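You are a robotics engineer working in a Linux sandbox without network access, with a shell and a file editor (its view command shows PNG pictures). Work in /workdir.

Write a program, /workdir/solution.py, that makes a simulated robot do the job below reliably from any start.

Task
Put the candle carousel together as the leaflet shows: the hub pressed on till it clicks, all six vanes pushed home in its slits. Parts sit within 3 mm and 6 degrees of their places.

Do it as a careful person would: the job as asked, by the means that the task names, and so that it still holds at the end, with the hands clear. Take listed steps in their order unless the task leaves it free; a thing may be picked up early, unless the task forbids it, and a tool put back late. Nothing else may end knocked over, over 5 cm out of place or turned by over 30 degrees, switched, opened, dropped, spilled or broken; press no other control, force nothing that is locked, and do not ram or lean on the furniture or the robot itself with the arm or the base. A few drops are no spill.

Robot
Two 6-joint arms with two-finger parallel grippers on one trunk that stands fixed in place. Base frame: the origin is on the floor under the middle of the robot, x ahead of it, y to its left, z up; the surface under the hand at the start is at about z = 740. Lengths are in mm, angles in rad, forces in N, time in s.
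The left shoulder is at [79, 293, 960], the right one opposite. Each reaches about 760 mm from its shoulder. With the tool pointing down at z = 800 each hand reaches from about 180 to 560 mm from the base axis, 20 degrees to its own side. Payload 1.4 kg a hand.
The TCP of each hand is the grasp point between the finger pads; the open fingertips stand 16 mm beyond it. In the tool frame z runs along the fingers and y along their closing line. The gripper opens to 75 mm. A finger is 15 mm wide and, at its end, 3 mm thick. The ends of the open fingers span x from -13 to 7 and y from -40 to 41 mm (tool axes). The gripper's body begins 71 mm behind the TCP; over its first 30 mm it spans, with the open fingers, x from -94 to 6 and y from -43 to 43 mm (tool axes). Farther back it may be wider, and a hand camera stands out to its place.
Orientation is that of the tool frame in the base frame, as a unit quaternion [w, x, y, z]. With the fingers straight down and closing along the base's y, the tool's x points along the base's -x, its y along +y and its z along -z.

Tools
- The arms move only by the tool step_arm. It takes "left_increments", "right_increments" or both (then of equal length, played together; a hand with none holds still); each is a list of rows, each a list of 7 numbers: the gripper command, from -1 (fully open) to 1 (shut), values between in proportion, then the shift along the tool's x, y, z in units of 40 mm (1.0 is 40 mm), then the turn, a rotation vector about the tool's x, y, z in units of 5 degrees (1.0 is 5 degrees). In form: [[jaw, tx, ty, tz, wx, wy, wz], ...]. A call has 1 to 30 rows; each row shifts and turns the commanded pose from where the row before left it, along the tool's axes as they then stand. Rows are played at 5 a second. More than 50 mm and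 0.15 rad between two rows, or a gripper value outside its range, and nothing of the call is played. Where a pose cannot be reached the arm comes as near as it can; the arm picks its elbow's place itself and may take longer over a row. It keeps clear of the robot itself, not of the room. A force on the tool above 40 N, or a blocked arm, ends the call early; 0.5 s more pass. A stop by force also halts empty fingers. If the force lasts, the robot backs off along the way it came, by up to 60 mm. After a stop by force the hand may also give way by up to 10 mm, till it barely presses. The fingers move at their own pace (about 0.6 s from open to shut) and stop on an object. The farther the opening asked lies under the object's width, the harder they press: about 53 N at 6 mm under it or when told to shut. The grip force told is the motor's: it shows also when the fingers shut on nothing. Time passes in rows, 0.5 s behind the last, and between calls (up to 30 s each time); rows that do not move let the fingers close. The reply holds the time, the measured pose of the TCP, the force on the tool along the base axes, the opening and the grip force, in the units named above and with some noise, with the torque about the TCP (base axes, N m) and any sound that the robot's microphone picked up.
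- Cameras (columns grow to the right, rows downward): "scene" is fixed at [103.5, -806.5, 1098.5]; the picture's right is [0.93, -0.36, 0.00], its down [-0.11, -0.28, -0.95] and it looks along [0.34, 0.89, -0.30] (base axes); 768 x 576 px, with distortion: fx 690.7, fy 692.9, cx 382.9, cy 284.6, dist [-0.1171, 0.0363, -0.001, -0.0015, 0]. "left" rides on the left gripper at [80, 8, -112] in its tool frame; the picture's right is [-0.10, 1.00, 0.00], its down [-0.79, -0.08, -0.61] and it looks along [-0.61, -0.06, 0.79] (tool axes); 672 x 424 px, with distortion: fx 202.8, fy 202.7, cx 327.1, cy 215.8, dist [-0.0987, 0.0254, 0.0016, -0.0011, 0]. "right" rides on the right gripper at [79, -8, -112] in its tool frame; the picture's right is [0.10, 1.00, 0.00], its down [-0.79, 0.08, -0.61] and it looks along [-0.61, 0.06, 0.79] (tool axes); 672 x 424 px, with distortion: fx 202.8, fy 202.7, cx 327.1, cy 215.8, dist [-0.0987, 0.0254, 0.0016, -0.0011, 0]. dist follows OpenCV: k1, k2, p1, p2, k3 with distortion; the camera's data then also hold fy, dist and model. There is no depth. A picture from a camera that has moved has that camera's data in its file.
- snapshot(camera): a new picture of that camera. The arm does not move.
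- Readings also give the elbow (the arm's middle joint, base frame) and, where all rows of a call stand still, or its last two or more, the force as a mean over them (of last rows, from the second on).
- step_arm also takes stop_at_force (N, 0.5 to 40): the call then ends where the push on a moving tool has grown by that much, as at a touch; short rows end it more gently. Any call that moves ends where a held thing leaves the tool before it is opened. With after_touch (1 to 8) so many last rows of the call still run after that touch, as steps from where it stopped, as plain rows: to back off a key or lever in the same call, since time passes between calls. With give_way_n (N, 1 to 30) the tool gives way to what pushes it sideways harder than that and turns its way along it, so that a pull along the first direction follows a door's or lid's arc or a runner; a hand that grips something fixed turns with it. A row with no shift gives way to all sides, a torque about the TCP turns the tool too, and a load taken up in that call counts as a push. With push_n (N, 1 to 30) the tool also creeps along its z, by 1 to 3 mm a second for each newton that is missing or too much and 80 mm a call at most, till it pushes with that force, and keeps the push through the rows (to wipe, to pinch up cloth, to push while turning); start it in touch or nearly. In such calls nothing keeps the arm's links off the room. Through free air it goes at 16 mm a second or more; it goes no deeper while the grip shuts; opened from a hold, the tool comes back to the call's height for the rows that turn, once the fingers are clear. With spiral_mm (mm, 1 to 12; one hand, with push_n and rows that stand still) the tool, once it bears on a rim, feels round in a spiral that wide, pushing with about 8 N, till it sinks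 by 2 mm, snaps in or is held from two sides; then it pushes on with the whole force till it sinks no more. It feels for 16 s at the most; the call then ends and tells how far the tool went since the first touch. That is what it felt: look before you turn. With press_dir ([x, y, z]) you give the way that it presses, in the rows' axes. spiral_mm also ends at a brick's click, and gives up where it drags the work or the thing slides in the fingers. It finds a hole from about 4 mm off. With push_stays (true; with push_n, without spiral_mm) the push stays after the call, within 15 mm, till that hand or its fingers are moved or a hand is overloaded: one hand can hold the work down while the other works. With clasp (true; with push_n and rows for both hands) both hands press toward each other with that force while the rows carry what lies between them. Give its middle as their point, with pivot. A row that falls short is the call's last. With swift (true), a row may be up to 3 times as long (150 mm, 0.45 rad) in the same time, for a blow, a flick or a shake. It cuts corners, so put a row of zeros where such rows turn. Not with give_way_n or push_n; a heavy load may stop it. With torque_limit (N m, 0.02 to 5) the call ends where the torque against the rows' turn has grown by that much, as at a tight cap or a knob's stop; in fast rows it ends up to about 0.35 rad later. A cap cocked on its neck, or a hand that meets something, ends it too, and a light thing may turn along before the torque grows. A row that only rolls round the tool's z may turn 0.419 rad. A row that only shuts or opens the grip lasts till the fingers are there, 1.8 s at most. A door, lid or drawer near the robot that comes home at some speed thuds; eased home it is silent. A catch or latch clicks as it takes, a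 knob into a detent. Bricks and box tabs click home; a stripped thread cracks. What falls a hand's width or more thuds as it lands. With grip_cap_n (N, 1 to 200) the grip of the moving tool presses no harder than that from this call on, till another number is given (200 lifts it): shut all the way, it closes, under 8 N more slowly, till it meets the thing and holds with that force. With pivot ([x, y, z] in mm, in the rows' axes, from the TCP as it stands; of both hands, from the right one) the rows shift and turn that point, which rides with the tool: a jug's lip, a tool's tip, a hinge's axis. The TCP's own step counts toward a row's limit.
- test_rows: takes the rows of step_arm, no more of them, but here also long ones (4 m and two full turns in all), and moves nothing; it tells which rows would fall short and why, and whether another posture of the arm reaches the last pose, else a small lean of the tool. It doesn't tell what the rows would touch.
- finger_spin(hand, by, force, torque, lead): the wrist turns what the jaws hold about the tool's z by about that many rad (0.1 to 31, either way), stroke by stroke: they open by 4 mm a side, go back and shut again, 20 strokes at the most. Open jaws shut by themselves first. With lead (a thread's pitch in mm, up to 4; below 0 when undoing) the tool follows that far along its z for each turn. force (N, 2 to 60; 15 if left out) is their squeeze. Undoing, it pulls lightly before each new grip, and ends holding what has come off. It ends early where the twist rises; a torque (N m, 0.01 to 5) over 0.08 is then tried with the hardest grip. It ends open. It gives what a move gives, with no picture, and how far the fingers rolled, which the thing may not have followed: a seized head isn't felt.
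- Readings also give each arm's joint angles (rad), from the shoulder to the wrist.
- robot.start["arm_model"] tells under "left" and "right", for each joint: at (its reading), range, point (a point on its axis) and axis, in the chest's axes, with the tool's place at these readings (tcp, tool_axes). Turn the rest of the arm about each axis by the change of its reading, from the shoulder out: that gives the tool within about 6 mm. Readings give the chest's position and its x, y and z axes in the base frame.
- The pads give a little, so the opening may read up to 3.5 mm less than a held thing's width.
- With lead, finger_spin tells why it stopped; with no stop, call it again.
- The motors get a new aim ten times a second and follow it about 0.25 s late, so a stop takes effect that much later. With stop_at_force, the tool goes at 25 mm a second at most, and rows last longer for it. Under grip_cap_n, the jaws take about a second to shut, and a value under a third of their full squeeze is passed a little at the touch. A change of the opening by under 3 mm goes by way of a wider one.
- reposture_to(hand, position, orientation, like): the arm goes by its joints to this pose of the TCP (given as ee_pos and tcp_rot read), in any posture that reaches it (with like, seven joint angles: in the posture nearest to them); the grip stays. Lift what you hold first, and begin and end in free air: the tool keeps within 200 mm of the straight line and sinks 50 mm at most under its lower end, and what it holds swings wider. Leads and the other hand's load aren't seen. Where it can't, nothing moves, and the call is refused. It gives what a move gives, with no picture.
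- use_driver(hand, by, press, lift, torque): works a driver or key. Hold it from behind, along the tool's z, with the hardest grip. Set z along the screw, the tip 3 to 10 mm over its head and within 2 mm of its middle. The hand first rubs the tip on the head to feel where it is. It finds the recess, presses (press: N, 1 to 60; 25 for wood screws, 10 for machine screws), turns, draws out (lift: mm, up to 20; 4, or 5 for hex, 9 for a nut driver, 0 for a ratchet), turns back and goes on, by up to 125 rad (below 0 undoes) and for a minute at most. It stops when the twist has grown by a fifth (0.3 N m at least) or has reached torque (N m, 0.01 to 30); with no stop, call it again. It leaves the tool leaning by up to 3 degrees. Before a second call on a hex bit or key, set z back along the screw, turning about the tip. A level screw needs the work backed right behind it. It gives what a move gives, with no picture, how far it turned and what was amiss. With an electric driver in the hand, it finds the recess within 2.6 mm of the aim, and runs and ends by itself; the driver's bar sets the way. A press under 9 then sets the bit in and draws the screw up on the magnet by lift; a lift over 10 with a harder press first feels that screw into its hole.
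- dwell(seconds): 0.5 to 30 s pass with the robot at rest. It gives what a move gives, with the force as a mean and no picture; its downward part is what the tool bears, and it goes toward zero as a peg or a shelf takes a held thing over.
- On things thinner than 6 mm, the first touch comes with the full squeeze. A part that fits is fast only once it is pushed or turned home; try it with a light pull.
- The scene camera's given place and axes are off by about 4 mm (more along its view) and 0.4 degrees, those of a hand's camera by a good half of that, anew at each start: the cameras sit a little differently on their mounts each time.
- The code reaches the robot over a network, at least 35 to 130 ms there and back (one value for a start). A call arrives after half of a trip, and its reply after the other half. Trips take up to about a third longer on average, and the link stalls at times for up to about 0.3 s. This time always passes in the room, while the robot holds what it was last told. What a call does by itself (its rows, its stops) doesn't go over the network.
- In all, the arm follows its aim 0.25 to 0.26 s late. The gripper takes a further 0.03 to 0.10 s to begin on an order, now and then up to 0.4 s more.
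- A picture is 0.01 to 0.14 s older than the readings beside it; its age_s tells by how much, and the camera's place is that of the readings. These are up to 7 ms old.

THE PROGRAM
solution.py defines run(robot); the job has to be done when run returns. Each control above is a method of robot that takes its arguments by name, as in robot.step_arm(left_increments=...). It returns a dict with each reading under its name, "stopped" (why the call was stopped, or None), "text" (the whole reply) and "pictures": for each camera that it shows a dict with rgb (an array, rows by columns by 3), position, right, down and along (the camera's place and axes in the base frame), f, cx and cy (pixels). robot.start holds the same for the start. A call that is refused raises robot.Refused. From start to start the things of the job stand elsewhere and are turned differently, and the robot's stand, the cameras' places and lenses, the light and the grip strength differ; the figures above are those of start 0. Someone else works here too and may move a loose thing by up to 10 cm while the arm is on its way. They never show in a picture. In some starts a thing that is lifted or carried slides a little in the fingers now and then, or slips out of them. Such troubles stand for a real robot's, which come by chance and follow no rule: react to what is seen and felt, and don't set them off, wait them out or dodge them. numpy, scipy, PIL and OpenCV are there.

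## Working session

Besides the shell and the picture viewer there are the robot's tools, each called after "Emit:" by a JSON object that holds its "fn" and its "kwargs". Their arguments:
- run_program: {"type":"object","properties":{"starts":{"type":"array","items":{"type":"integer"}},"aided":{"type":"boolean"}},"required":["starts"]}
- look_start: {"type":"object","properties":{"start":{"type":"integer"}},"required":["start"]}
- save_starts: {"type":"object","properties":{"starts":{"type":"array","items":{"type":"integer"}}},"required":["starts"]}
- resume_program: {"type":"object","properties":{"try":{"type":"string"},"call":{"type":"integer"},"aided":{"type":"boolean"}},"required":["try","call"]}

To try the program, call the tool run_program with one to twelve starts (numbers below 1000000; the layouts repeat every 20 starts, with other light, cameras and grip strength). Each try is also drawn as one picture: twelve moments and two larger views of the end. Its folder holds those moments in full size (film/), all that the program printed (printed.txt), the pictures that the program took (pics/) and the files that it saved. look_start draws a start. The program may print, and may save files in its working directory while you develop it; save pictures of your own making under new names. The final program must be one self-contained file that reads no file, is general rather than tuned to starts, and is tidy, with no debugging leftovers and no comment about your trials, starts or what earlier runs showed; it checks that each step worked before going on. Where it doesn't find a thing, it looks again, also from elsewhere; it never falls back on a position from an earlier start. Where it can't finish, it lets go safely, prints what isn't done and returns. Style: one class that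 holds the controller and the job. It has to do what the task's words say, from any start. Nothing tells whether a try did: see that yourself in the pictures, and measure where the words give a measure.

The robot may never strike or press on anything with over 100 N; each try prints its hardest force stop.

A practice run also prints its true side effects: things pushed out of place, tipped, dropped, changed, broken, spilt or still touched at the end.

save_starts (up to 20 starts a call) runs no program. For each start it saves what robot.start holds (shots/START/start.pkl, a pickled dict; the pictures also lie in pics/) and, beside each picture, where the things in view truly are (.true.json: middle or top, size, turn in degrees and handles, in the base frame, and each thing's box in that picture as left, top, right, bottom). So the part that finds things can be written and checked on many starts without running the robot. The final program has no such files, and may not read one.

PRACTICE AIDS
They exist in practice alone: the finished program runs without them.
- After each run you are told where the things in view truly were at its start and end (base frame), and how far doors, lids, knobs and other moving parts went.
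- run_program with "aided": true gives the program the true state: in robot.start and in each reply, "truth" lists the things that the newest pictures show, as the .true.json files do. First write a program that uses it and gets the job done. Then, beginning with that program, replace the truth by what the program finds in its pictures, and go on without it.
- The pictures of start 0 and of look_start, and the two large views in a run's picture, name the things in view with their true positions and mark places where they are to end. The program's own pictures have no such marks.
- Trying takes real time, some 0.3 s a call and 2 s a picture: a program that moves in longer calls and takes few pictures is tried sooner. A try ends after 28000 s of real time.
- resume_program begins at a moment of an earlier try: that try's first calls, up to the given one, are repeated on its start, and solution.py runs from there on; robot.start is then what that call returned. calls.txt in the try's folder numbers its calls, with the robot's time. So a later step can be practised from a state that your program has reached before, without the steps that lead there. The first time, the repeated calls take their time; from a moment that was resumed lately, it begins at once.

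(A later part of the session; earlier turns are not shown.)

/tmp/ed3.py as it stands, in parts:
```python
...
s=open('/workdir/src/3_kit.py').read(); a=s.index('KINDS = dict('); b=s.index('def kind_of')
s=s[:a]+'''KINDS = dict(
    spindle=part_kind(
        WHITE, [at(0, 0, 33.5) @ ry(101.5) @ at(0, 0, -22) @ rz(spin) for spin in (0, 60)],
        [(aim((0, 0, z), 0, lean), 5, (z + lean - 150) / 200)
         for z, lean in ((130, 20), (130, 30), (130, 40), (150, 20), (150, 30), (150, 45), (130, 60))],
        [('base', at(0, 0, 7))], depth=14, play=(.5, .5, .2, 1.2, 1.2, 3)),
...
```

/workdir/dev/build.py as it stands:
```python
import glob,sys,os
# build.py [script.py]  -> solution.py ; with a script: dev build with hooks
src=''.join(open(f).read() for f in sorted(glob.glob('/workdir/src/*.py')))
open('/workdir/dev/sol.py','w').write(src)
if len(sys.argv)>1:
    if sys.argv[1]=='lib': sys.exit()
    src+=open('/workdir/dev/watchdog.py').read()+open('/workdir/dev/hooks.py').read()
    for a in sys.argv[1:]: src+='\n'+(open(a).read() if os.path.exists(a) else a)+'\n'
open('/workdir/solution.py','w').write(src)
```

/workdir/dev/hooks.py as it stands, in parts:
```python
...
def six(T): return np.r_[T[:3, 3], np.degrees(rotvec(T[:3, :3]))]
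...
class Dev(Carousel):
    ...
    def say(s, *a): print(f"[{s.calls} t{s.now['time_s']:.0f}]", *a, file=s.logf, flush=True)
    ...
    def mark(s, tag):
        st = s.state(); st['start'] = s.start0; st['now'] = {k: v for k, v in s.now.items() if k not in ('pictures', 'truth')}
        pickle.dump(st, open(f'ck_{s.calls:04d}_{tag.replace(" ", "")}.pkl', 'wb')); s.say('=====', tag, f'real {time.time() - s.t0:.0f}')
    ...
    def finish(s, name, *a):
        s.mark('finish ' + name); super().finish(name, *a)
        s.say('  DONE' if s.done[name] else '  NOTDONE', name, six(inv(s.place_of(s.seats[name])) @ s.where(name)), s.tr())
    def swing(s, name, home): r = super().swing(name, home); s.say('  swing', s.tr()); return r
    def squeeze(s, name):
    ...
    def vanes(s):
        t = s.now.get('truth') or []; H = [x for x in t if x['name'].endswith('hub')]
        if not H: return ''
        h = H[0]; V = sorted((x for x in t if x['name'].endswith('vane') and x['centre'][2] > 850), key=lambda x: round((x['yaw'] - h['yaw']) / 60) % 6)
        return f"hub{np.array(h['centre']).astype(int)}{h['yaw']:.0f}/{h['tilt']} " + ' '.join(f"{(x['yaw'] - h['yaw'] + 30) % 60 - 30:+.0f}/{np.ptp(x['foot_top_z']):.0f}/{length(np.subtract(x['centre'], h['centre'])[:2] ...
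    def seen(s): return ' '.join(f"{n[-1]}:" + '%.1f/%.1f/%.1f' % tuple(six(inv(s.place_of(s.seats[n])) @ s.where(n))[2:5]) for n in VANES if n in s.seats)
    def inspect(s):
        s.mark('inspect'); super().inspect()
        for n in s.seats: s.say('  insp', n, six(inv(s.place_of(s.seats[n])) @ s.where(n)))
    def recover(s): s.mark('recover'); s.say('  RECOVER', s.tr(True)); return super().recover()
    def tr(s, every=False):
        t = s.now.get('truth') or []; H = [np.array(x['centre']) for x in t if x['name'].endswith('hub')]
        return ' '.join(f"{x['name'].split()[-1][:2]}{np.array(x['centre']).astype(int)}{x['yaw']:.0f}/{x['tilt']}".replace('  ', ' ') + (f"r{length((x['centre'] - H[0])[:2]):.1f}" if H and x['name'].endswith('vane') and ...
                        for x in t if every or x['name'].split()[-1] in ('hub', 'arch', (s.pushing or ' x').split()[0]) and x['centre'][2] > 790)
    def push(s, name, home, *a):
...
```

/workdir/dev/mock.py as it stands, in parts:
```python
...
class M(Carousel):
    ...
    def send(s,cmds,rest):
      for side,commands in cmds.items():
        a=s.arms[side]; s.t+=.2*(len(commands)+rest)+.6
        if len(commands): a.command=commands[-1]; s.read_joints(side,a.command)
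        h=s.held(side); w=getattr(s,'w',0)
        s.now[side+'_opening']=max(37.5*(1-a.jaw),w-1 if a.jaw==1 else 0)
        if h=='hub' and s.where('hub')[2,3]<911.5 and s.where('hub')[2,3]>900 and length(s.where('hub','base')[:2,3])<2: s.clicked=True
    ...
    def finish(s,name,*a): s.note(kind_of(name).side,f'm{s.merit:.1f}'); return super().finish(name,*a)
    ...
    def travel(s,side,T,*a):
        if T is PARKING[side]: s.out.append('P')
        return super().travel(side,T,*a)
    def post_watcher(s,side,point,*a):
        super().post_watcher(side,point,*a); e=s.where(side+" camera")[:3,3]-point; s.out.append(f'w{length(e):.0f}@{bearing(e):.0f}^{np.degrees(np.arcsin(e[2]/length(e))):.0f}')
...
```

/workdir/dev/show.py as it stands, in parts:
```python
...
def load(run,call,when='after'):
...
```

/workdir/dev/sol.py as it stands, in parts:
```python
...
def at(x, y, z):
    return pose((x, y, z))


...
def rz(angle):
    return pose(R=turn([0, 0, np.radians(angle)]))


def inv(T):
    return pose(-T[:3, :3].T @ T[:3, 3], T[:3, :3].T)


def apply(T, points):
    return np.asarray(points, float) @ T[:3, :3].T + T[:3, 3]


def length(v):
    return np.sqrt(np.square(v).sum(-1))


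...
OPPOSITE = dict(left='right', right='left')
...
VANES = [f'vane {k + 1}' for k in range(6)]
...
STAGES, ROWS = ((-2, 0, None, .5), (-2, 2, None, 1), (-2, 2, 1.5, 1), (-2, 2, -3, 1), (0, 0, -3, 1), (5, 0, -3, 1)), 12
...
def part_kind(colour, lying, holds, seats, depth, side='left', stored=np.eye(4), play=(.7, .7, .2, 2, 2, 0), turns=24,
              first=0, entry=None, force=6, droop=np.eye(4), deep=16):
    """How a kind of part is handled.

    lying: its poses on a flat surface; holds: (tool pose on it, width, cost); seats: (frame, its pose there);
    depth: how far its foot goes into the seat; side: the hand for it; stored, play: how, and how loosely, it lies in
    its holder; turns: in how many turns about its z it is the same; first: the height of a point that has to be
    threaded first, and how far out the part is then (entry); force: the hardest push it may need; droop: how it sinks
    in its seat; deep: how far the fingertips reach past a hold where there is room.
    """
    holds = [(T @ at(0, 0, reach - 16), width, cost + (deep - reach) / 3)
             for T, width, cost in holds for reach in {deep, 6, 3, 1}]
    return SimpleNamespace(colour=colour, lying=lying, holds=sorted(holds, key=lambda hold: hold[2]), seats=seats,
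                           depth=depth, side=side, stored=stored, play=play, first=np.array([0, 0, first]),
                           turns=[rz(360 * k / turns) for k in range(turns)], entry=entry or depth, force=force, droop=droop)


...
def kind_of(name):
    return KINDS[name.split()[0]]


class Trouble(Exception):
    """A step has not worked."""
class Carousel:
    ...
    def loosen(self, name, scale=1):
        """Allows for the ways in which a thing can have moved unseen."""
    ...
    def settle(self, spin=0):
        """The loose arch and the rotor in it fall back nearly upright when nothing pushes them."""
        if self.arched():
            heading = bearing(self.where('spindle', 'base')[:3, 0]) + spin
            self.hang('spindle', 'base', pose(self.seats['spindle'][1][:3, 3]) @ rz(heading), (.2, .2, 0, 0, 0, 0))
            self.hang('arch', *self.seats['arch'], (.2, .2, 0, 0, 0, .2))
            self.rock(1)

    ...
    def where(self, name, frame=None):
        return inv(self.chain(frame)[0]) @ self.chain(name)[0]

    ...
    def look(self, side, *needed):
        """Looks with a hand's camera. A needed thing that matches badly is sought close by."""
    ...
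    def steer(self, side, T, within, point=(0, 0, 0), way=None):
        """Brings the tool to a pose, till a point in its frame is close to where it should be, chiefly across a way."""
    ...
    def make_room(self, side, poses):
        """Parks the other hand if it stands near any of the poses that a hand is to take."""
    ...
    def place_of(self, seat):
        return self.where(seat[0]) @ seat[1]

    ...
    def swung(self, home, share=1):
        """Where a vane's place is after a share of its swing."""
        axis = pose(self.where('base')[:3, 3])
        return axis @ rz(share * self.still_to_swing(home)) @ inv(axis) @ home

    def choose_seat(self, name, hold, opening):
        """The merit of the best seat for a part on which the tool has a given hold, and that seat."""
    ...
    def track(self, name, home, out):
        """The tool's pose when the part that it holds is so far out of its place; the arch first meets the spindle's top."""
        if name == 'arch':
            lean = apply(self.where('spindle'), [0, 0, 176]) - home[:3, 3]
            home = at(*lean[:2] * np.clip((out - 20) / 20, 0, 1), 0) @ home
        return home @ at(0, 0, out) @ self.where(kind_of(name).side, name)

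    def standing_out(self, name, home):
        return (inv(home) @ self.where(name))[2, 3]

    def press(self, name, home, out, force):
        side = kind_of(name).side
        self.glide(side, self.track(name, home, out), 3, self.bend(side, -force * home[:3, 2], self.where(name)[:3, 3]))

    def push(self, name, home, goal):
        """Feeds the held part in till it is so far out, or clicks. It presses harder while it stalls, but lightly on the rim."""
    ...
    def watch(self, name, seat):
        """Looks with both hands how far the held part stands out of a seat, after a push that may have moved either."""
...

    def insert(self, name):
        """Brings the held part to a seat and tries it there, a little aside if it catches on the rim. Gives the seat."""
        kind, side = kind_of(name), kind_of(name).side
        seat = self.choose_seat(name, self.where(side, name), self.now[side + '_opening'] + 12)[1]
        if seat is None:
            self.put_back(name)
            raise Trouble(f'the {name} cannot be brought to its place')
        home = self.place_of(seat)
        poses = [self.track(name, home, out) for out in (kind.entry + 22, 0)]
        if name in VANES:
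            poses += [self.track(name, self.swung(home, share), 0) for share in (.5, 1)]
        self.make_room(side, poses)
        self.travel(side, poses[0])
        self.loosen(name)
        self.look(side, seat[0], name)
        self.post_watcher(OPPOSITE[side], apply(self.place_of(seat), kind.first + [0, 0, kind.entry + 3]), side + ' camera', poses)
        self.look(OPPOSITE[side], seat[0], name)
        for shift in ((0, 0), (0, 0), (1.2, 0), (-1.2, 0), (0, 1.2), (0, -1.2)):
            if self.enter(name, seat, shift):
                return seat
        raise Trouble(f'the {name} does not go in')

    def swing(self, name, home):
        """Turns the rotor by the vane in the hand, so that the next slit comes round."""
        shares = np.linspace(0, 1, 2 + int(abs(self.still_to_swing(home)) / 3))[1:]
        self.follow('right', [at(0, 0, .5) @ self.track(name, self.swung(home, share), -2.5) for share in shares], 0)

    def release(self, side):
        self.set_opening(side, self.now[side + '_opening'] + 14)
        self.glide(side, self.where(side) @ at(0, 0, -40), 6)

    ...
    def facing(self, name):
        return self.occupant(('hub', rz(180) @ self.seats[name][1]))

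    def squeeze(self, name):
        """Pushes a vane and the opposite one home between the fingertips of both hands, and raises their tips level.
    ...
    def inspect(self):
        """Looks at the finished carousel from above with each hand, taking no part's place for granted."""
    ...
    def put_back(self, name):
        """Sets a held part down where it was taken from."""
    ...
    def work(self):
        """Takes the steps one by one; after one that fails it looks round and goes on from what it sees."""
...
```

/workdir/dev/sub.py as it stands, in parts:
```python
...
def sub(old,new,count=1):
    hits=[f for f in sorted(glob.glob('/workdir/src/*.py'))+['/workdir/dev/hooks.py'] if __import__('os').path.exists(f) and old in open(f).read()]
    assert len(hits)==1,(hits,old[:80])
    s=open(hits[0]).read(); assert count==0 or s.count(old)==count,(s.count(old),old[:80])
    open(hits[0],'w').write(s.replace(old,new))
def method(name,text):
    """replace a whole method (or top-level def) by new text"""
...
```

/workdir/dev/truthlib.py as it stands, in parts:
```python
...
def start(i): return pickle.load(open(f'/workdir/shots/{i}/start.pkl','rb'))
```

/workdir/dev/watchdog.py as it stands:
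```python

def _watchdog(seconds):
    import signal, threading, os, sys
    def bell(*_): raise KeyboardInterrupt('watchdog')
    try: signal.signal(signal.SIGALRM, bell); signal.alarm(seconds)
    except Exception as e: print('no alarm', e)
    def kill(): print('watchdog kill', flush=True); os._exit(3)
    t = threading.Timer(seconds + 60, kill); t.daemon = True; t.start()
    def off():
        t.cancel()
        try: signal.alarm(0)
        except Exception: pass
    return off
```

```bash
cd /workdir; for s in 125 135; do awk '/===== place arch/,/DONE arch/' runs/018_start$s/log.txt | grep -v "look\|travel" | cut -c1-260; echo; done
```

```text
[59 t102] ===== place arch real 205
[67 t141]   steer 1 [-0.7  0.2  0.1] 0.2deg
[70 t143]   steer 1 [-0.1 -0.3  0.2] 0.3deg
[90 t162]   push 45.9/0.2 43.6/0.3 41.4/0.3 39.0/0.6 36.0/0.3 33.3/0.2 30.7/0.5 28.5/0.9 26.7/0.8 25.1/0.6 22.7/0.3 20.9/0.4 19.0/1.1 16.9/0.5 14.3/1.0 12.1/1.0 11.6/0.8 11.6/0.8@2 11.2/0.7@4 12.3/0.6 
[92 t162]   watch arch [ 0.7 -1.5 12.5 -0.  -0.1 -0.4] hub  
[94 t168]   steer 1 [ 1.1  1.2 -0.5] 0.6deg
[98 t171]   steer 2 [0.2 0.1 0.3] 0.4deg
[130 t202]   push 45.1/0.7 42.5/0.5 41.6/1.4 40.5/1.2 39.2/0.9 38.4/1.3 37.5/0.9 35.8/0.5 34.2/0.9 32.3/1.4 30.4/1.0 29.5/1.2 28.2/0.6 27.1/1.3 25.6/1.0 24.1/0.7 22.7/1.6 21.5/1.4 20.7/1.0 19.7/1.3 18.6/0.8 17.2/0.6 16.3/0.7 15.5/0.7 14.6/1.4 13.6/1.0 12.4/0.8
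[132 t202]   watch arch [ 1.2 -1.6 12.3 -0.6  0.1  0.1] hub  
[137 t211]   steer 4 [ 0.9  0.1 -0.9] 0.7deg
[145 t218]   steer 6 [-0.4 -0.3  0.5] 0.2deg
[167 t243]   push 48.0/1.5 46.0/3.2@2 43.2/2.7@2 40.6/2.1@2 38.7/2.5@2 36.2/2.4@2 33.9/2.3@2 31.3/2.1@2 28.5/2.7@2 25.7/3.2@2 22.4/2.1@2 20.1/1.6 17.4/1.9 15.4/1.7 14.0/1.1 13.0/1.7 12.4/1.3 12.2/1.3 12.0/1.7@2 11.3/2.2@4 11.2/2.3@4 12.7/1.2 
[169 t243]   watch arch [-0.4 -1.8 12.5  0.1  0.1 -0.4] hub  
[171 t248]   steer 1 [-1.2 -1.1 -0.1] 0.6deg
[174 t251]   steer 1 [0.3 0.3 0.7] 0.3deg
[211 t287]   push 47.6/1.1 46.3/0.8 44.8/1.5 43.7/1.2 42.8/1.3 41.6/1.5 41.0/1.4 40.3/1.8 39.0/1.5 38.0/1.1 36.9/1.1 35.3/1.1 34.0/1.0 33.0/1.0 31.9/0.7 30.4/0.9 30.2/0.5 26.9/0.9@2 25.2/0.7 24.4/0.8 22.7/0.4 21.2/0.4 19.7/0.5 19.2/0.5 17.1/1.9@2 15.0/1.4@2 12
[213 t287]   watch arch [-0.9 -0.6  0.7 -0.  -0.1 -0.8] hub  
[213 t287] ===== finish arch real 636
[218 t293]   push 0.4/0.5 0.1/0.4@2 -0.4/1.0@4 -0.7/1.6@6 0.6/0.6 
[222 t297]   DONE arch [-0.1 -0.1  0.2 -0.  -0.3 -0.1] ar[398 72 824]52/0

[62 t108] ===== place arch real 225
[73 t151]   steer 2 [-0.6  0.2  1.2] 0.3deg
[81 t159]   steer 6 [-0.1 -0.1 -0.3] 0.3deg
[103 t182]   push 47.0/1.5 46.9/1.5 42.1/3.3@2 40.3/1.0 39.0/1.4 37.8/1.4 37.7/1.4 34.9/3.0@2 32.9/2.5@2 30.5/3.3@2 28.4/3.1@2 25.7/3.7@2 22.8/3.8@2 20.0/2.7@2 17.6/3.5@2 14.2/3.5@2 12.7/1.4 11.9/0.7 11.9/0.7 11.8/1.5@2 11.4/1.7@4 12.2/1.5 
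[105 t182]   watch arch [-0.6  2.3 12.6  0.2  0.1 -0.2] hub  
[107 t188]   steer 1 [-1.   0.6  0.2] 0.2deg
[114 t194]   steer 5 [ 0.3  0.2 -0. ] 0.2deg
[137 t219]   push 46.6/1.3 44.9/0.7 43.6/0.3 43.1/0.5 40.2/1.7@2 37.9/2.3@2 35.1/2.5@2 31.8/2.9@2 30.9/0.9 29.8/0.8 28.7/0.5 28.3/0.3 25.8/2.3@2 22.9/2.7@2 20.4/2.6@2 18.8/2.9@2 16.5/3.0@2 13.6/2.6@2 12.0/3.1@2 11.3/3.1@2 11.2/3.3@2 10.9/3.4@4 11.9/2.4 
[139 t219]   watch arch [-0.3  2.8 12.9  0.2  0.2 -0.2] hub  
[142 t226]   steer 2 [ 0.1 -0.9  0.5] 0.4deg
[146 t230]   steer 2 [-0.  -0.2 -0.1] 0.3deg
[168 t255]   push 47.3/1.8 44.6/1.5@2 43.2/2.3@2 41.6/2.6@2 39.2/2.7@2 36.6/1.5@2 34.8/1.9@2 32.3/2.4@2 30.9/2.2@2 28.8/2.4@2 25.4/2.4@2 24.1/1.8 23.8/1.7 21.6/1.9@2 18.7/3.4@2 16.6/3.7@2 14.6/3.0@2 13.1/2.4@2 11.9/3.4@2 11.5/3.4@2 11.0/3.7@4 12.1/1.8 
[170 t255]   watch arch [ 0.9  2.5 13.1  0.1  0.   0. ] hub  
[172 t261]   steer 1 [ 0.1 -0.8 -0.2] 0.1deg
[178 t266]   steer 4 [ 0.3  0.4 -0.2] 0.1deg
[203 t295]   push 47.1/2.5 47.0/2.0 43.4/5.1@2 40.9/3.3 39.2/3.5 37.5/3.4 35.1/3.2 32.5/3.7 30.4/3.1 28.1/2.8 26.4/2.9 25.5/2.8 24.9/3.1 22.4/4.7@2 20.4/4.6@2 17.0/5.0@2 15.0/3.0 13.9/2.3 12.5/1.9 12.4/1.9 10.4/1.9@2 7.6/1.9@2 4.7/2.5@2 2.0/3.2@2 2.1/2.6 
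[205 t295]   watch arch [ 0.4  0.1  2.2 -0.5 -0.5 -0.2] hub  
[205 t295] ===== finish arch real 639
[210 t301]   push 0.8/2.3 0.2/1.7 -0.3/1.6@2 -0.8/1.0@4 0.1/0.7 
[214 t305]   DONE arch [0.1 0.1 0.5 0.1 0.2 0.1] ar[428 35 824]79/0
```

```bash
cd /workdir; paste runs/018_start128/calls.txt runs/019_start128/calls.txt | awk 'NR<=502{d=$2-$6; if (d-p>0.15||p-d>0.15) print $0, d; p=d}' | head -30; ls runs/018_start128 | grep -v "^ck_\|^lk_"; cat /tmp/drop.py; for s in 124 125 127 130 131 132 133 134; do ls runs/018_start$s/ck*squeeze* | head -1; done; nproc; uptime
```

```text
19 47.4 s snapshot	19 47.0 s snapshot 0.4
123 191.6 s step_arm	123 190.2 s step_arm 1.4
153 248.1 s step_arm	153 246.4 s step_arm 1.7
160 260.5 s step_arm	160 258.9 s step_arm 1.6
199 327.0 s step_arm	199 325.1 s step_arm 1.9
202 335.8 s step_arm	202 333.6 s step_arm 2.2
390 665.1 s step_arm	390 662.6 s step_arm 2.5
421 713.0 s step_arm	421 710.2 s step_arm 2.8
425 719.1 s step_arm	425 716.5 s step_arm 2.6
462 780.6 s step_arm	462 778.2 s step_arm 2.4
472 798.8 s step_arm	472 796.1 s step_arm 2.7
500 842.5 s step_arm	500 838.6 s step_arm 3.9
calls.txt
film.png
log.txt
printed.txt
rec.pkl
solution.py
LIMIT = 5400
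def script(c):
    plain = c.insert
    def insert(name):
        base = [t['centre'][:2] for t in c.robot.start.get('truth', []) if t['name'].endswith('base')]
        share = next((v for k, v in {(426, 52): .25, (391, 34): .6, (428, 36): 1}.items() if base and length(np.subtract(base[0], k)) < 2), 0)
        if name == 'vane 6' and share and not getattr(c, 'dropped', 0):
            c.dropped = 1
            seat = c.choose_seat(name, c.where('right', name), 44)[1]
            T = c.track(name, c.place_of(seat), 35); c.make_room('right', [T])
            path = c.route('right', c.posture('right', T))
            c.drive('right', path[:max(1, int(len(path) * share))])
            c.set_opening('right', 50); c.set_opening('right', 0, 5)
            raise Trouble('test drop')
        return plain(name)
    c.insert = insert
    c.work()
runs/018_start124/ck_0625_squeezevane1.pkl
runs/018_start125/ck_0676_squeezevane1.pkl
runs/018_start127/ck_0630_squeezevane1.pkl
runs/018_start130/ck_0615_squeezevane1.pkl
runs/018_start131/ck_0505_squeezevane1.pkl
runs/018_start132/ck_0574_squeezevane1.pkl
runs/018_start133/ck_0651_squeezevane1.pkl
runs/018_start134/ck_0631_squeezevane1.pkl
2
 12:50:30 up 20 min,  0 users,  load average: 0.02, 0.01, 0.00
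```

```bash
cd /workdir; cat dev/sub.py; grep -n "kind.first\|kind.entry\|first=" src/*.py | cut -c1-170; cat dev/mock.py
```

```text
import glob
def sub(old,new,count=1):
    hits=[f for f in sorted(glob.glob('/workdir/src/*.py'))+['/workdir/dev/hooks.py'] if __import__('os').path.exists(f) and old in open(f).read()]
    assert len(hits)==1,(hits,old[:80])
    s=open(hits[0]).read(); assert count==0 or s.count(old)==count,(s.count(old),old[:80])
    open(hits[0],'w').write(s.replace(old,new))
def method(name,text):
    """replace a whole method (or top-level def) by new text"""
    import re
    for f in sorted(glob.glob('/workdir/src/*.py')):
        s=open(f).read(); m=re.search(r'^( *)def '+name+r'\(',s,re.M)
        if m:
            ind=len(m.group(1)); e=re.compile(r'^ {0,%d}[^ \n)]'%ind,re.M).search(s,s.index('\n',m.start()))
            end=e.start() if e else len(s)
            open(f,'w').write(s[:m.start()]+(text.strip('\n')+('\n\n' if ind else '\n\n\n') if text.strip() else '')+s[end:]); return
    raise KeyError(name)
src/3_kit.py:26:              first=0, entry=None, force=6, droop=np.eye(4), deep=16):
src/3_kit.py:38:                           depth=depth, side=side, stored=stored, play=play, first=np.array([0, 0, first]),
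src/3_kit.py:53:        [('base', at(0, 0, 10))], depth=11, play=(.7, .7, .2, 1.5, .5, .7), turns=2, first=127, entry=46, force=10, deep=7),
src/6_job.py:47:                poses = [home @ hold, home @ at(0, 0, kind.entry + 22) @ hold, home @ hold @ at(0, 0, -40)]
src/6_job.py:223:        self.steer(side, self.track(name, self.place_of(seat), kind.entry + 6), 1.5)
src/6_job.py:227:        self.steer(side, self.track(name, home, kind.entry + 2), .5, apply(self.where(name, side), kind.first), home[:3, 2])
src/6_job.py:234:                self.press(name, home, kind.entry + 8, 0)
src/6_job.py:247:        poses = [self.track(name, home, out) for out in (kind.entry + 22, 0)]
src/6_job.py:254:        self.post_watcher(OPPOSITE[side], apply(self.place_of(seat), kind.first + [0, 0, kind.entry + 3]), side + ' camera', poses)
# kinematic mock: plans and motions only
import sys,pickle,time,traceback; sys.path.insert(0,'/workdir/dev')
from sol import *; from truthlib import truth,start
np.set_printoptions(precision=0,suppress=True,linewidth=190)
HALF=dict(base=18,block=11,rest=10)
class M(Carousel):
    def __init__(s,i):
        class R: Refused=KeyError
        R.start=start(i); super().__init__(R); s.D=truth(i); s.t=0; s.out=[]; s.low=99; s.parks=0
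    def send(s,cmds,rest):
      for side,commands in cmds.items():
        a=s.arms[side]; s.t+=.2*(len(commands)+rest)+.6
        if len(commands): a.command=commands[-1]; s.read_joints(side,a.command)
        h=s.held(side); w=getattr(s,'w',0)
        s.now[side+'_opening']=max(37.5*(1-a.jaw),w-1 if a.jaw==1 else 0)
        if h=='hub' and s.where('hub')[2,3]<911.5 and s.where('hub')[2,3]>900 and length(s.where('hub','base')[:2,3])<2: s.clicked=True
    def bend(s,*a): return 0
    def choose_grasp(s,name):
        r=super().choose_grasp(name); s.w=r[1]; s.out.append(str(r[0][:3,3].round()).replace(' ',',').replace(',,',',').replace('.','') if name in VANES else ''); return r
    def best_pose(s,*a,**k):
        r=super().best_pose(*a,**k); s.merit=r[0]; return r
    def snap(s,side): return None
    def study(s,pic): return {n:1 for n in s.known()}
    def fit(s,*a): return {}
    def prepare(s,*a): return None
    def find(s,pic,n,*a):
        t=s.D[n][0]; s.hang(n,None,at(*t['centre'])@rz(t['yaw'])@at(0,0,-HALF[n]),np.zeros(6)); return True
    def finish(s,name,*a): s.note(kind_of(name).side,f'm{s.merit:.1f}'); return super().finish(name,*a)
    def note(s,side,x=''):
        z=s.where(side)[:3,2]; s.out.append(f'{side[0]}{bearing(z):.0f}/{np.degrees(np.arccos(-z[2])):.0f}{x}')
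    def grip(s,n,*a): s.out.append('|'+n[:2]); super().grip(n,*a)
    def choose_stances(s,pair):
        r=super().choose_stances(pair); s.out.append('|sq'+str([(a[0],c) for a,b,c in r]).replace(' ','')); return r
    def travel(s,side,T,*a):
        if T is PARKING[side]: s.out.append('P')
        return super().travel(side,T,*a)
    def post_watcher(s,side,point,*a):
        super().post_watcher(side,point,*a); e=s.where(side+" camera")[:3,3]-point; s.out.append(f'w{length(e):.0f}@{bearing(e):.0f}^{np.degrees(np.arcsin(e[2]/length(e))):.0f}')
if __name__=='__main__':
  for i in eval(sys.argv[1]):
    t=time.time(); m=M(i)
    try:
        m.work()
        for s in SIDES: m.park(s)
    except Trouble as e: m.out.append('TROUBLE '+str(e))
    print(i,f'{time.time()-t:.0f}s sim{m.t:.0f}',' '.join(m.out),flush=True)
```

```bash
cd /workdir; cat > /tmp/ed.py <<'E'
import sys; sys.path.insert(0,'/workdir/dev')
from sub import *
sub("first=0, entry=None, force=6,", "gates=(), force=6,")
sub("""its holder; turns: in how many turns about its z it is the same; first: the height of a point that has to be
    threaded first, and how far out the part is then (entry); force:""", """its holder; turns: in how many turns about its z it is the same; gates: where it is threaded before its foot goes
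    in (how far out it is then, and at what height on it); force:""")
sub("""play=play, first=np.array([0, 0, first]),
                           turns=[rz(360 * k / turns) for k in range(turns)], entry=entry or depth, force=force, droop=droop)""",
"""play=play, gates=gates, entry=gates[0][0],
                           turns=[rz(360 * k / turns) for k in range(turns)], force=force, droop=droop)""")
sub("""             for T, width, cost in holds for reach in {deep, 6, 3, 1}]
""","""             for T, width, cost in holds for reach in {deep, 6, 3, 1}]
    gates = [*gates, (depth, 0)]
""")
sub("first=127, entry=46,", "gates=[(46, 127)],")
method('enter', '''
    def approach(self, name):
        """Brings the held part before the best seat, and the other hand to where it can watch. Gives the seat."""
        kind, side = kind_of(name), kind_of(name).side
        seat = self.choose_seat(name, self.where(side, name), self.now[side + '_opening'] + 12)[1]
        if seat is None:
            self.put_back(name)
            raise Trouble(f'the {name} cannot be brought to its place')
        home = self.place_of(seat)
        poses = [self.track(name, home, out) for out in (kind.entry + 22, 0)]
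        if name in VANES:
            poses += [self.track(name, self.swung(home, share), 0) for share in (.5, 1)]
        self.make_room(side, poses)
        self.travel(side, poses[0])
        self.loosen(name)
        self.look(side, seat[0], name)
        self.post_watcher(OPPOSITE[side], apply(self.place_of(seat), [0, 0, sum(kind.gates[0]) + 3]), side + ' camera', poses)
        self.look(OPPOSITE[side], seat[0], name)
        return seat

    def enter(self, name, seat, gate, shift):
        """Feeds the held part through a gate under the eyes of both hands, or draws it back. Tells whether it went in."""
        side, (out, height) = kind_of(name).side, gate
        self.steer(side, self.track(name, self.place_of(seat), out + 6), 1.5)
        self.look(side, seat[0], name)
        self.look(OPPOSITE[side], seat[0], name)
        home, entered = self.place_of(seat) @ at(*shift, 0), False
        self.steer(side, self.track(name, home, out + 2), .5, apply(self.where(name, side), [0, 0, height]), home[:3, 2])
        try:
            self.push(name, home, out - 8)
            entered = self.watch(name, seat) < out - (2.8 if name in VANES else 4.5)
        finally:
            entered |= name == 'hub' and self.clicked
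            if not entered:
                self.press(name, home, out + 8, 0)
                self.settle()
                self.loosen(name)
        return entered
''')
method('insert', '''
    def insert(self, name):
        """Sets the held part into a seat, trying afresh and a little aside if it catches on a rim. Gives the seat."""
        kind = kind_of(name)
        for shifts in (((0, 0), (0, 0)), ((0, 0), (0, 1.2), (0, -1.2)), ((1.2, 0), (-1.2, 0))):
            seat, entered = self.approach(name), False
            try:
                entered = all(any(self.enter(name, seat, gate, shift) for shift in shifts) for gate in kind.gates)
            finally:
                if not entered and self.standing_out(name, self.place_of(seat)) < kind.entry:
                    self.press(name, self.place_of(seat), kind.entry + 8, 0)
            if entered:
                return seat
        raise Trouble(f'the {name} does not go in')
''')
E
python3 /tmp/ed.py; python3 dev/build.py lib; cd dev; OMP_NUM_THREADS=1 timeout 500 python3 mock.py '[12]' | cut -c1-900
cat > /tmp/x2.py <<'E'
LIMIT = 5000
VARIANTS = dict(
 A=(((-2, 0, None, .5), (-2, 2, None, 1), (-2, 2, 1.5, 1), (-2, 2, -3, 1), (0, 0, -3, 1), (5, 0, -3, 1)), 12),
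 B=(((-2, 0, None, .5), (-2, 1, None, 1), (-2, 1, -1, 1), (0, 0, -1.5, 1), (5, 0, -1.5, 1)), 24),
 C=(((-2, 0, None, .5), (-2, 3, None, 1), (-2, 3, 3, 1), (-2, 3, -3.5, 1), (0, 0, -3.5, 1), (5, 0, -3.5, 1)), 20),
 D=(((-2, 0, None, .5), (-2, 2, None, 1), (-2, 2, 0, 1), (-2, 2, -2, 1), (0, 0, -2, 1), (5, 0, -2, 1)), 20))
def script(c):
    global STAGES, ROWS
    k = int(sum(next(t['centre'][:2] for t in c.robot.start['truth'] if t['name'].endswith('base'))))
    v = 'ABCD'[k % 4]; STAGES, ROWS = VARIANTS[v]; c.say('VARIANT', v)
    leave = c.leave; c.leave = lambda: None
    c.work(); c.say('  after work', c.vanes(), '|', c.seen())
    if len(c.seats) == 12 and time.time() - c.t0 < 2900:
        v = 'ABCD'[(k + 1 + k // 4 % 3) % 4]; STAGES, ROWS = VARIANTS[v]; c.say('VARIANT', v)
        todo = list(VANES)
        for _ in range(3):
            n = todo[0]; todo.remove(n); todo.remove(c.facing(n)); c.squeeze(n)
        c.inspect(); c.say('  after inspect', c.vanes(), '|', c.seen())
    leave()
    c.send({'left': []}, 60); c.say('  at end', c.vanes())
E
cd /workdir; python3 - <<'E'
import sys; sys.path.insert(0,'/workdir/dev')
from sub import *
sub("""        s.mark('inspect'); super().inspect()""","""        s.mark('inspect'); s.say('  before', s.vanes(), '|', s.seen()); super().inspect(); s.say('  after', s.vanes(), '|', s.seen())""")
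sub("""s.mark('finish ' + name); super().finish(name, *a)""","""s.mark('finish ' + name); name == 'finial' and s.say('  entered', s.vanes()); super().finish(name, *a)""")
sub("""    def swing(s""","""    def release(s, side):
        if s.pushing == 'finial': s.say('  pushed', s.vanes())
        super().release(side)
        if s.pushing == 'finial': s.say('  released', s.vanes())
    def swing(s""")
sub("""    def seen(s): return ' '.join(f"{n[-1]}:" + '%.1f/%.1f/%.1f' % tuple(six(inv(s.place_of(s.seats[n])) @ s.where(n))[2:5]) for n in VANES if n in s.seats)""",
"""    def seen(s):
        t = s.now.get('truth') or []; H = [x for x in t if x['name'].endswith('hub')]; V = [x for x in t if x['name'].endswith('vane')]; out = []
        for n in VANES:
            if n in s.seats:
                out.append(f"{n[-1]}:" + '%.1f/%.1f/%.1f' % tuple(six(inv(s.place_of(s.seats[n])) @ s.where(n))[2:5]))
                if H and V:
                    x = min(V, key=lambda x: length(x['centre'] - apply(s.where(n), [0, 0, 41.5])))
                    if length(x['centre'] - apply(s.where(n), [0, 0, 41.5])) < 22: out[-1] += f"({(x['yaw'] - H[0]['yaw'] + 30) % 60 - 30:+.0f})"
        return ' '.join(out)""")
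E
python3 -c "
import pickle,glob
d=pickle.load(open('runs/018_start131/lk_0505.pkl','rb')) if 0 else None
" ; grep -n "truth" -m2 runs/018_start131/printed.txt; cat shots/0/pics/*scene.true.json | head -c 900; cat dev/droop.py
```

```text
The carousel is together.
12 21s sim722 |sp  w187@-144^9 l-34/20m1.0 |ar  w197@-167^8 l-94/35m0.9 |ca  P w236@-115^12 l-34/45m1.0 |ca  w197@-136^38 l-104/55m0.6 |hu  P w228@-107^13 l-4/15m1.0 |va [-5,-0,59] P w236@127^45 r10/36m0.9 |va [-5,-0,59] P w236@112^45 r-2/36m0.9 |va [-5,-0,60] w236@127^45 r9/38m0.9 |va [-5,-0,42] P w236@76^35 r-16/35m-0.3 |va [-5,-0,59] w236@97^45 r-16/35m0.8 |va [-5,-0,59] w236@112^45 r-2/36m0.9 |sq[('r',(-1,0,10)),('l',(-1,0,55))] |sq[('l',(-1,0,10)),('r',(1,0,25))] P |sq[('l',(-1,0,10)),('r',(1,0,10))] |fi  P w228@-107^13 l-31/15m-0.5 P P P
{"time_s": 0.0, "things": [{"name": "carousel base", "centre": [414.0, 26.0, 758.0], "size": [170.0, 170.0, 36.0], "yaw": -96.0, "tilt": 0, "foot_top_z": [740.0, 776.0], "box": [312, 298, 436, 355]}, {"name": "tree spindle", "centre": [408.0, 312.0, 834.0], "size": [68.0, 68.0, 176.0], "yaw": -98.0, "tilt": 0, "foot_top_z": [746.0, 922.0], "box": [293, 171, 332, 267]}, {"name": "carousel arch", "centre": [482.0, 261.0, 824.0], "size": [116.0, 18.0, 148.0], "yaw": -98.0, "tilt": 0, "foot_top_z": [750.0, 898.0], "box": [352, 189, 373, 278]}, {"name": "finial", "centre": [296.0, 232.0, 773.0], "size": [17.0, 17.0, 38.0], "yaw": -98.0, "tilt": 0, "foot_top_z": [754.0, 792.0], "box": [253, 266, 264, 285]}, {"name": "small candle", "centre": [312.0, 346.0, 780.0], "size": [14.0, 14.0, 64.0], "yaw": -98.0, "tilt": 0, "foot_top_z": [748.0, 812.0], "box": [249, 234, 257, 266]}, {"name": "small caimport pickle,glob,sys,numpy as np
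np.set_printoptions(precision=1,suppress=True,linewidth=200)
def rows(run):
    for f in sorted(glob.glob(run+'/lk_*.pkl')):
        d=pickle.load(open(f,'rb')); T=d['truth']; H=[t for t in T if t['name'].endswith('hub') and t['centre'][2]>900]
        if not H: continue
        h=H[0]; V={}
        for t in T:
            if t['name'].endswith('vane') and t['centre'][2]>900 and np.hypot(*np.subtract(t['centre'],h['centre'])[:2])<58:
                a=t['yaw']-h['yaw']; k=int(round(a/60))%6; V[k]=((a+30)%60-30,t['centre'][2]-h['centre'][2],np.ptp(t['foot_top_z']),t['tilt'])
        yield int(f[-8:-4]),d['now']['time_s'],h['tilt'],V,d
if __name__=='__main__':
  for run in sys.argv[1:]:
    last=None
    for c,t,tilt,V,d in rows('runs/'+run):
        held=[n for n,(p,_) in d['after'][0].items() if p=='right' and n.startswith('vane')]
        s=f'tilt{tilt} '+' '.join(f'{k}:{v[0]:+.0f}/{v[1]:.0f}/{v[2]:.0f}' for k,v in sorted(V.items()))
        if V and s!=last: print(c,f't{t:.0f}',s,held)
        last=sTraceback (most recent call last):
  File "<stdin>", line 5, in <module>
  File "/workdir/dev/sub.py", line 4, in sub
    assert len(hits)==1,(hits,old[:80])
           ^^^^^^^^^^^^
AssertionError: (['/workdir/src/6_job.py', '/workdir/dev/hooks.py'], '    def swing(s')
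```

```bash
cd /workdir; python3 - <<'E'
import sys; sys.path.insert(0,'/workdir/dev')
from sub import *
sub("""    def swing(s, name""","""    def release(s, side):
        if s.pushing == 'finial': s.say('  pushed', s.vanes())
        super().release(side)
        if s.pushing == 'finial': s.say('  released', s.vanes())
    def swing(s, name""")
sub("""    def seen(s): return ' '.join(f"{n[-1]}:" + '%.1f/%.1f/%.1f' % tuple(six(inv(s.place_of(s.seats[n])) @ s.where(n))[2:5]) for n in VANES if n in s.seats)""",
"""    def seen(s):
        t = s.now.get('truth') or []; H = [x for x in t if x['name'].endswith('hub')]; V = [x for x in t if x['name'].endswith('vane')]; out = []
        for n in VANES:
            if n in s.seats:
                out.append(f"{n[-1]}:" + '%.1f/%.1f/%.1f' % tuple(six(inv(s.place_of(s.seats[n])) @ s.where(n))[2:5]))
                if H and V:
                    x = min(V, key=lambda x: length(x['centre'] - apply(s.where(n), [0, 0, 41.5])))
                    if length(x['centre'] - apply(s.where(n), [0, 0, 41.5])) < 22: out[-1] += f"({(x['yaw'] - H[0]['yaw'] + 30) % 60 - 30:+.0f})"
        return ' '.join(out)""")
E
grep -n "entered'\|'  before'" dev/hooks.py | cut -c1-120; python3 dev/build.py /tmp/x2.py; python3 -c "import ast;ast.parse(open('solution.py').read())"; python3 -m pyflakes solution.py 2>/dev/null | head
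```

```text
43:        s.mark('finish ' + name); name == 'finial' and s.say('  entered', s.vanes()); super().finish(name, *a)
51:        s.mark('squeeze ' + name); s.pushing = name; s.say('  before', s.vanes()); s.sq = True
76:        s.mark('inspect'); s.say('  before', s.vanes(), '|', s.seen()); super().inspect(); s.say('  after', s.vanes()
```

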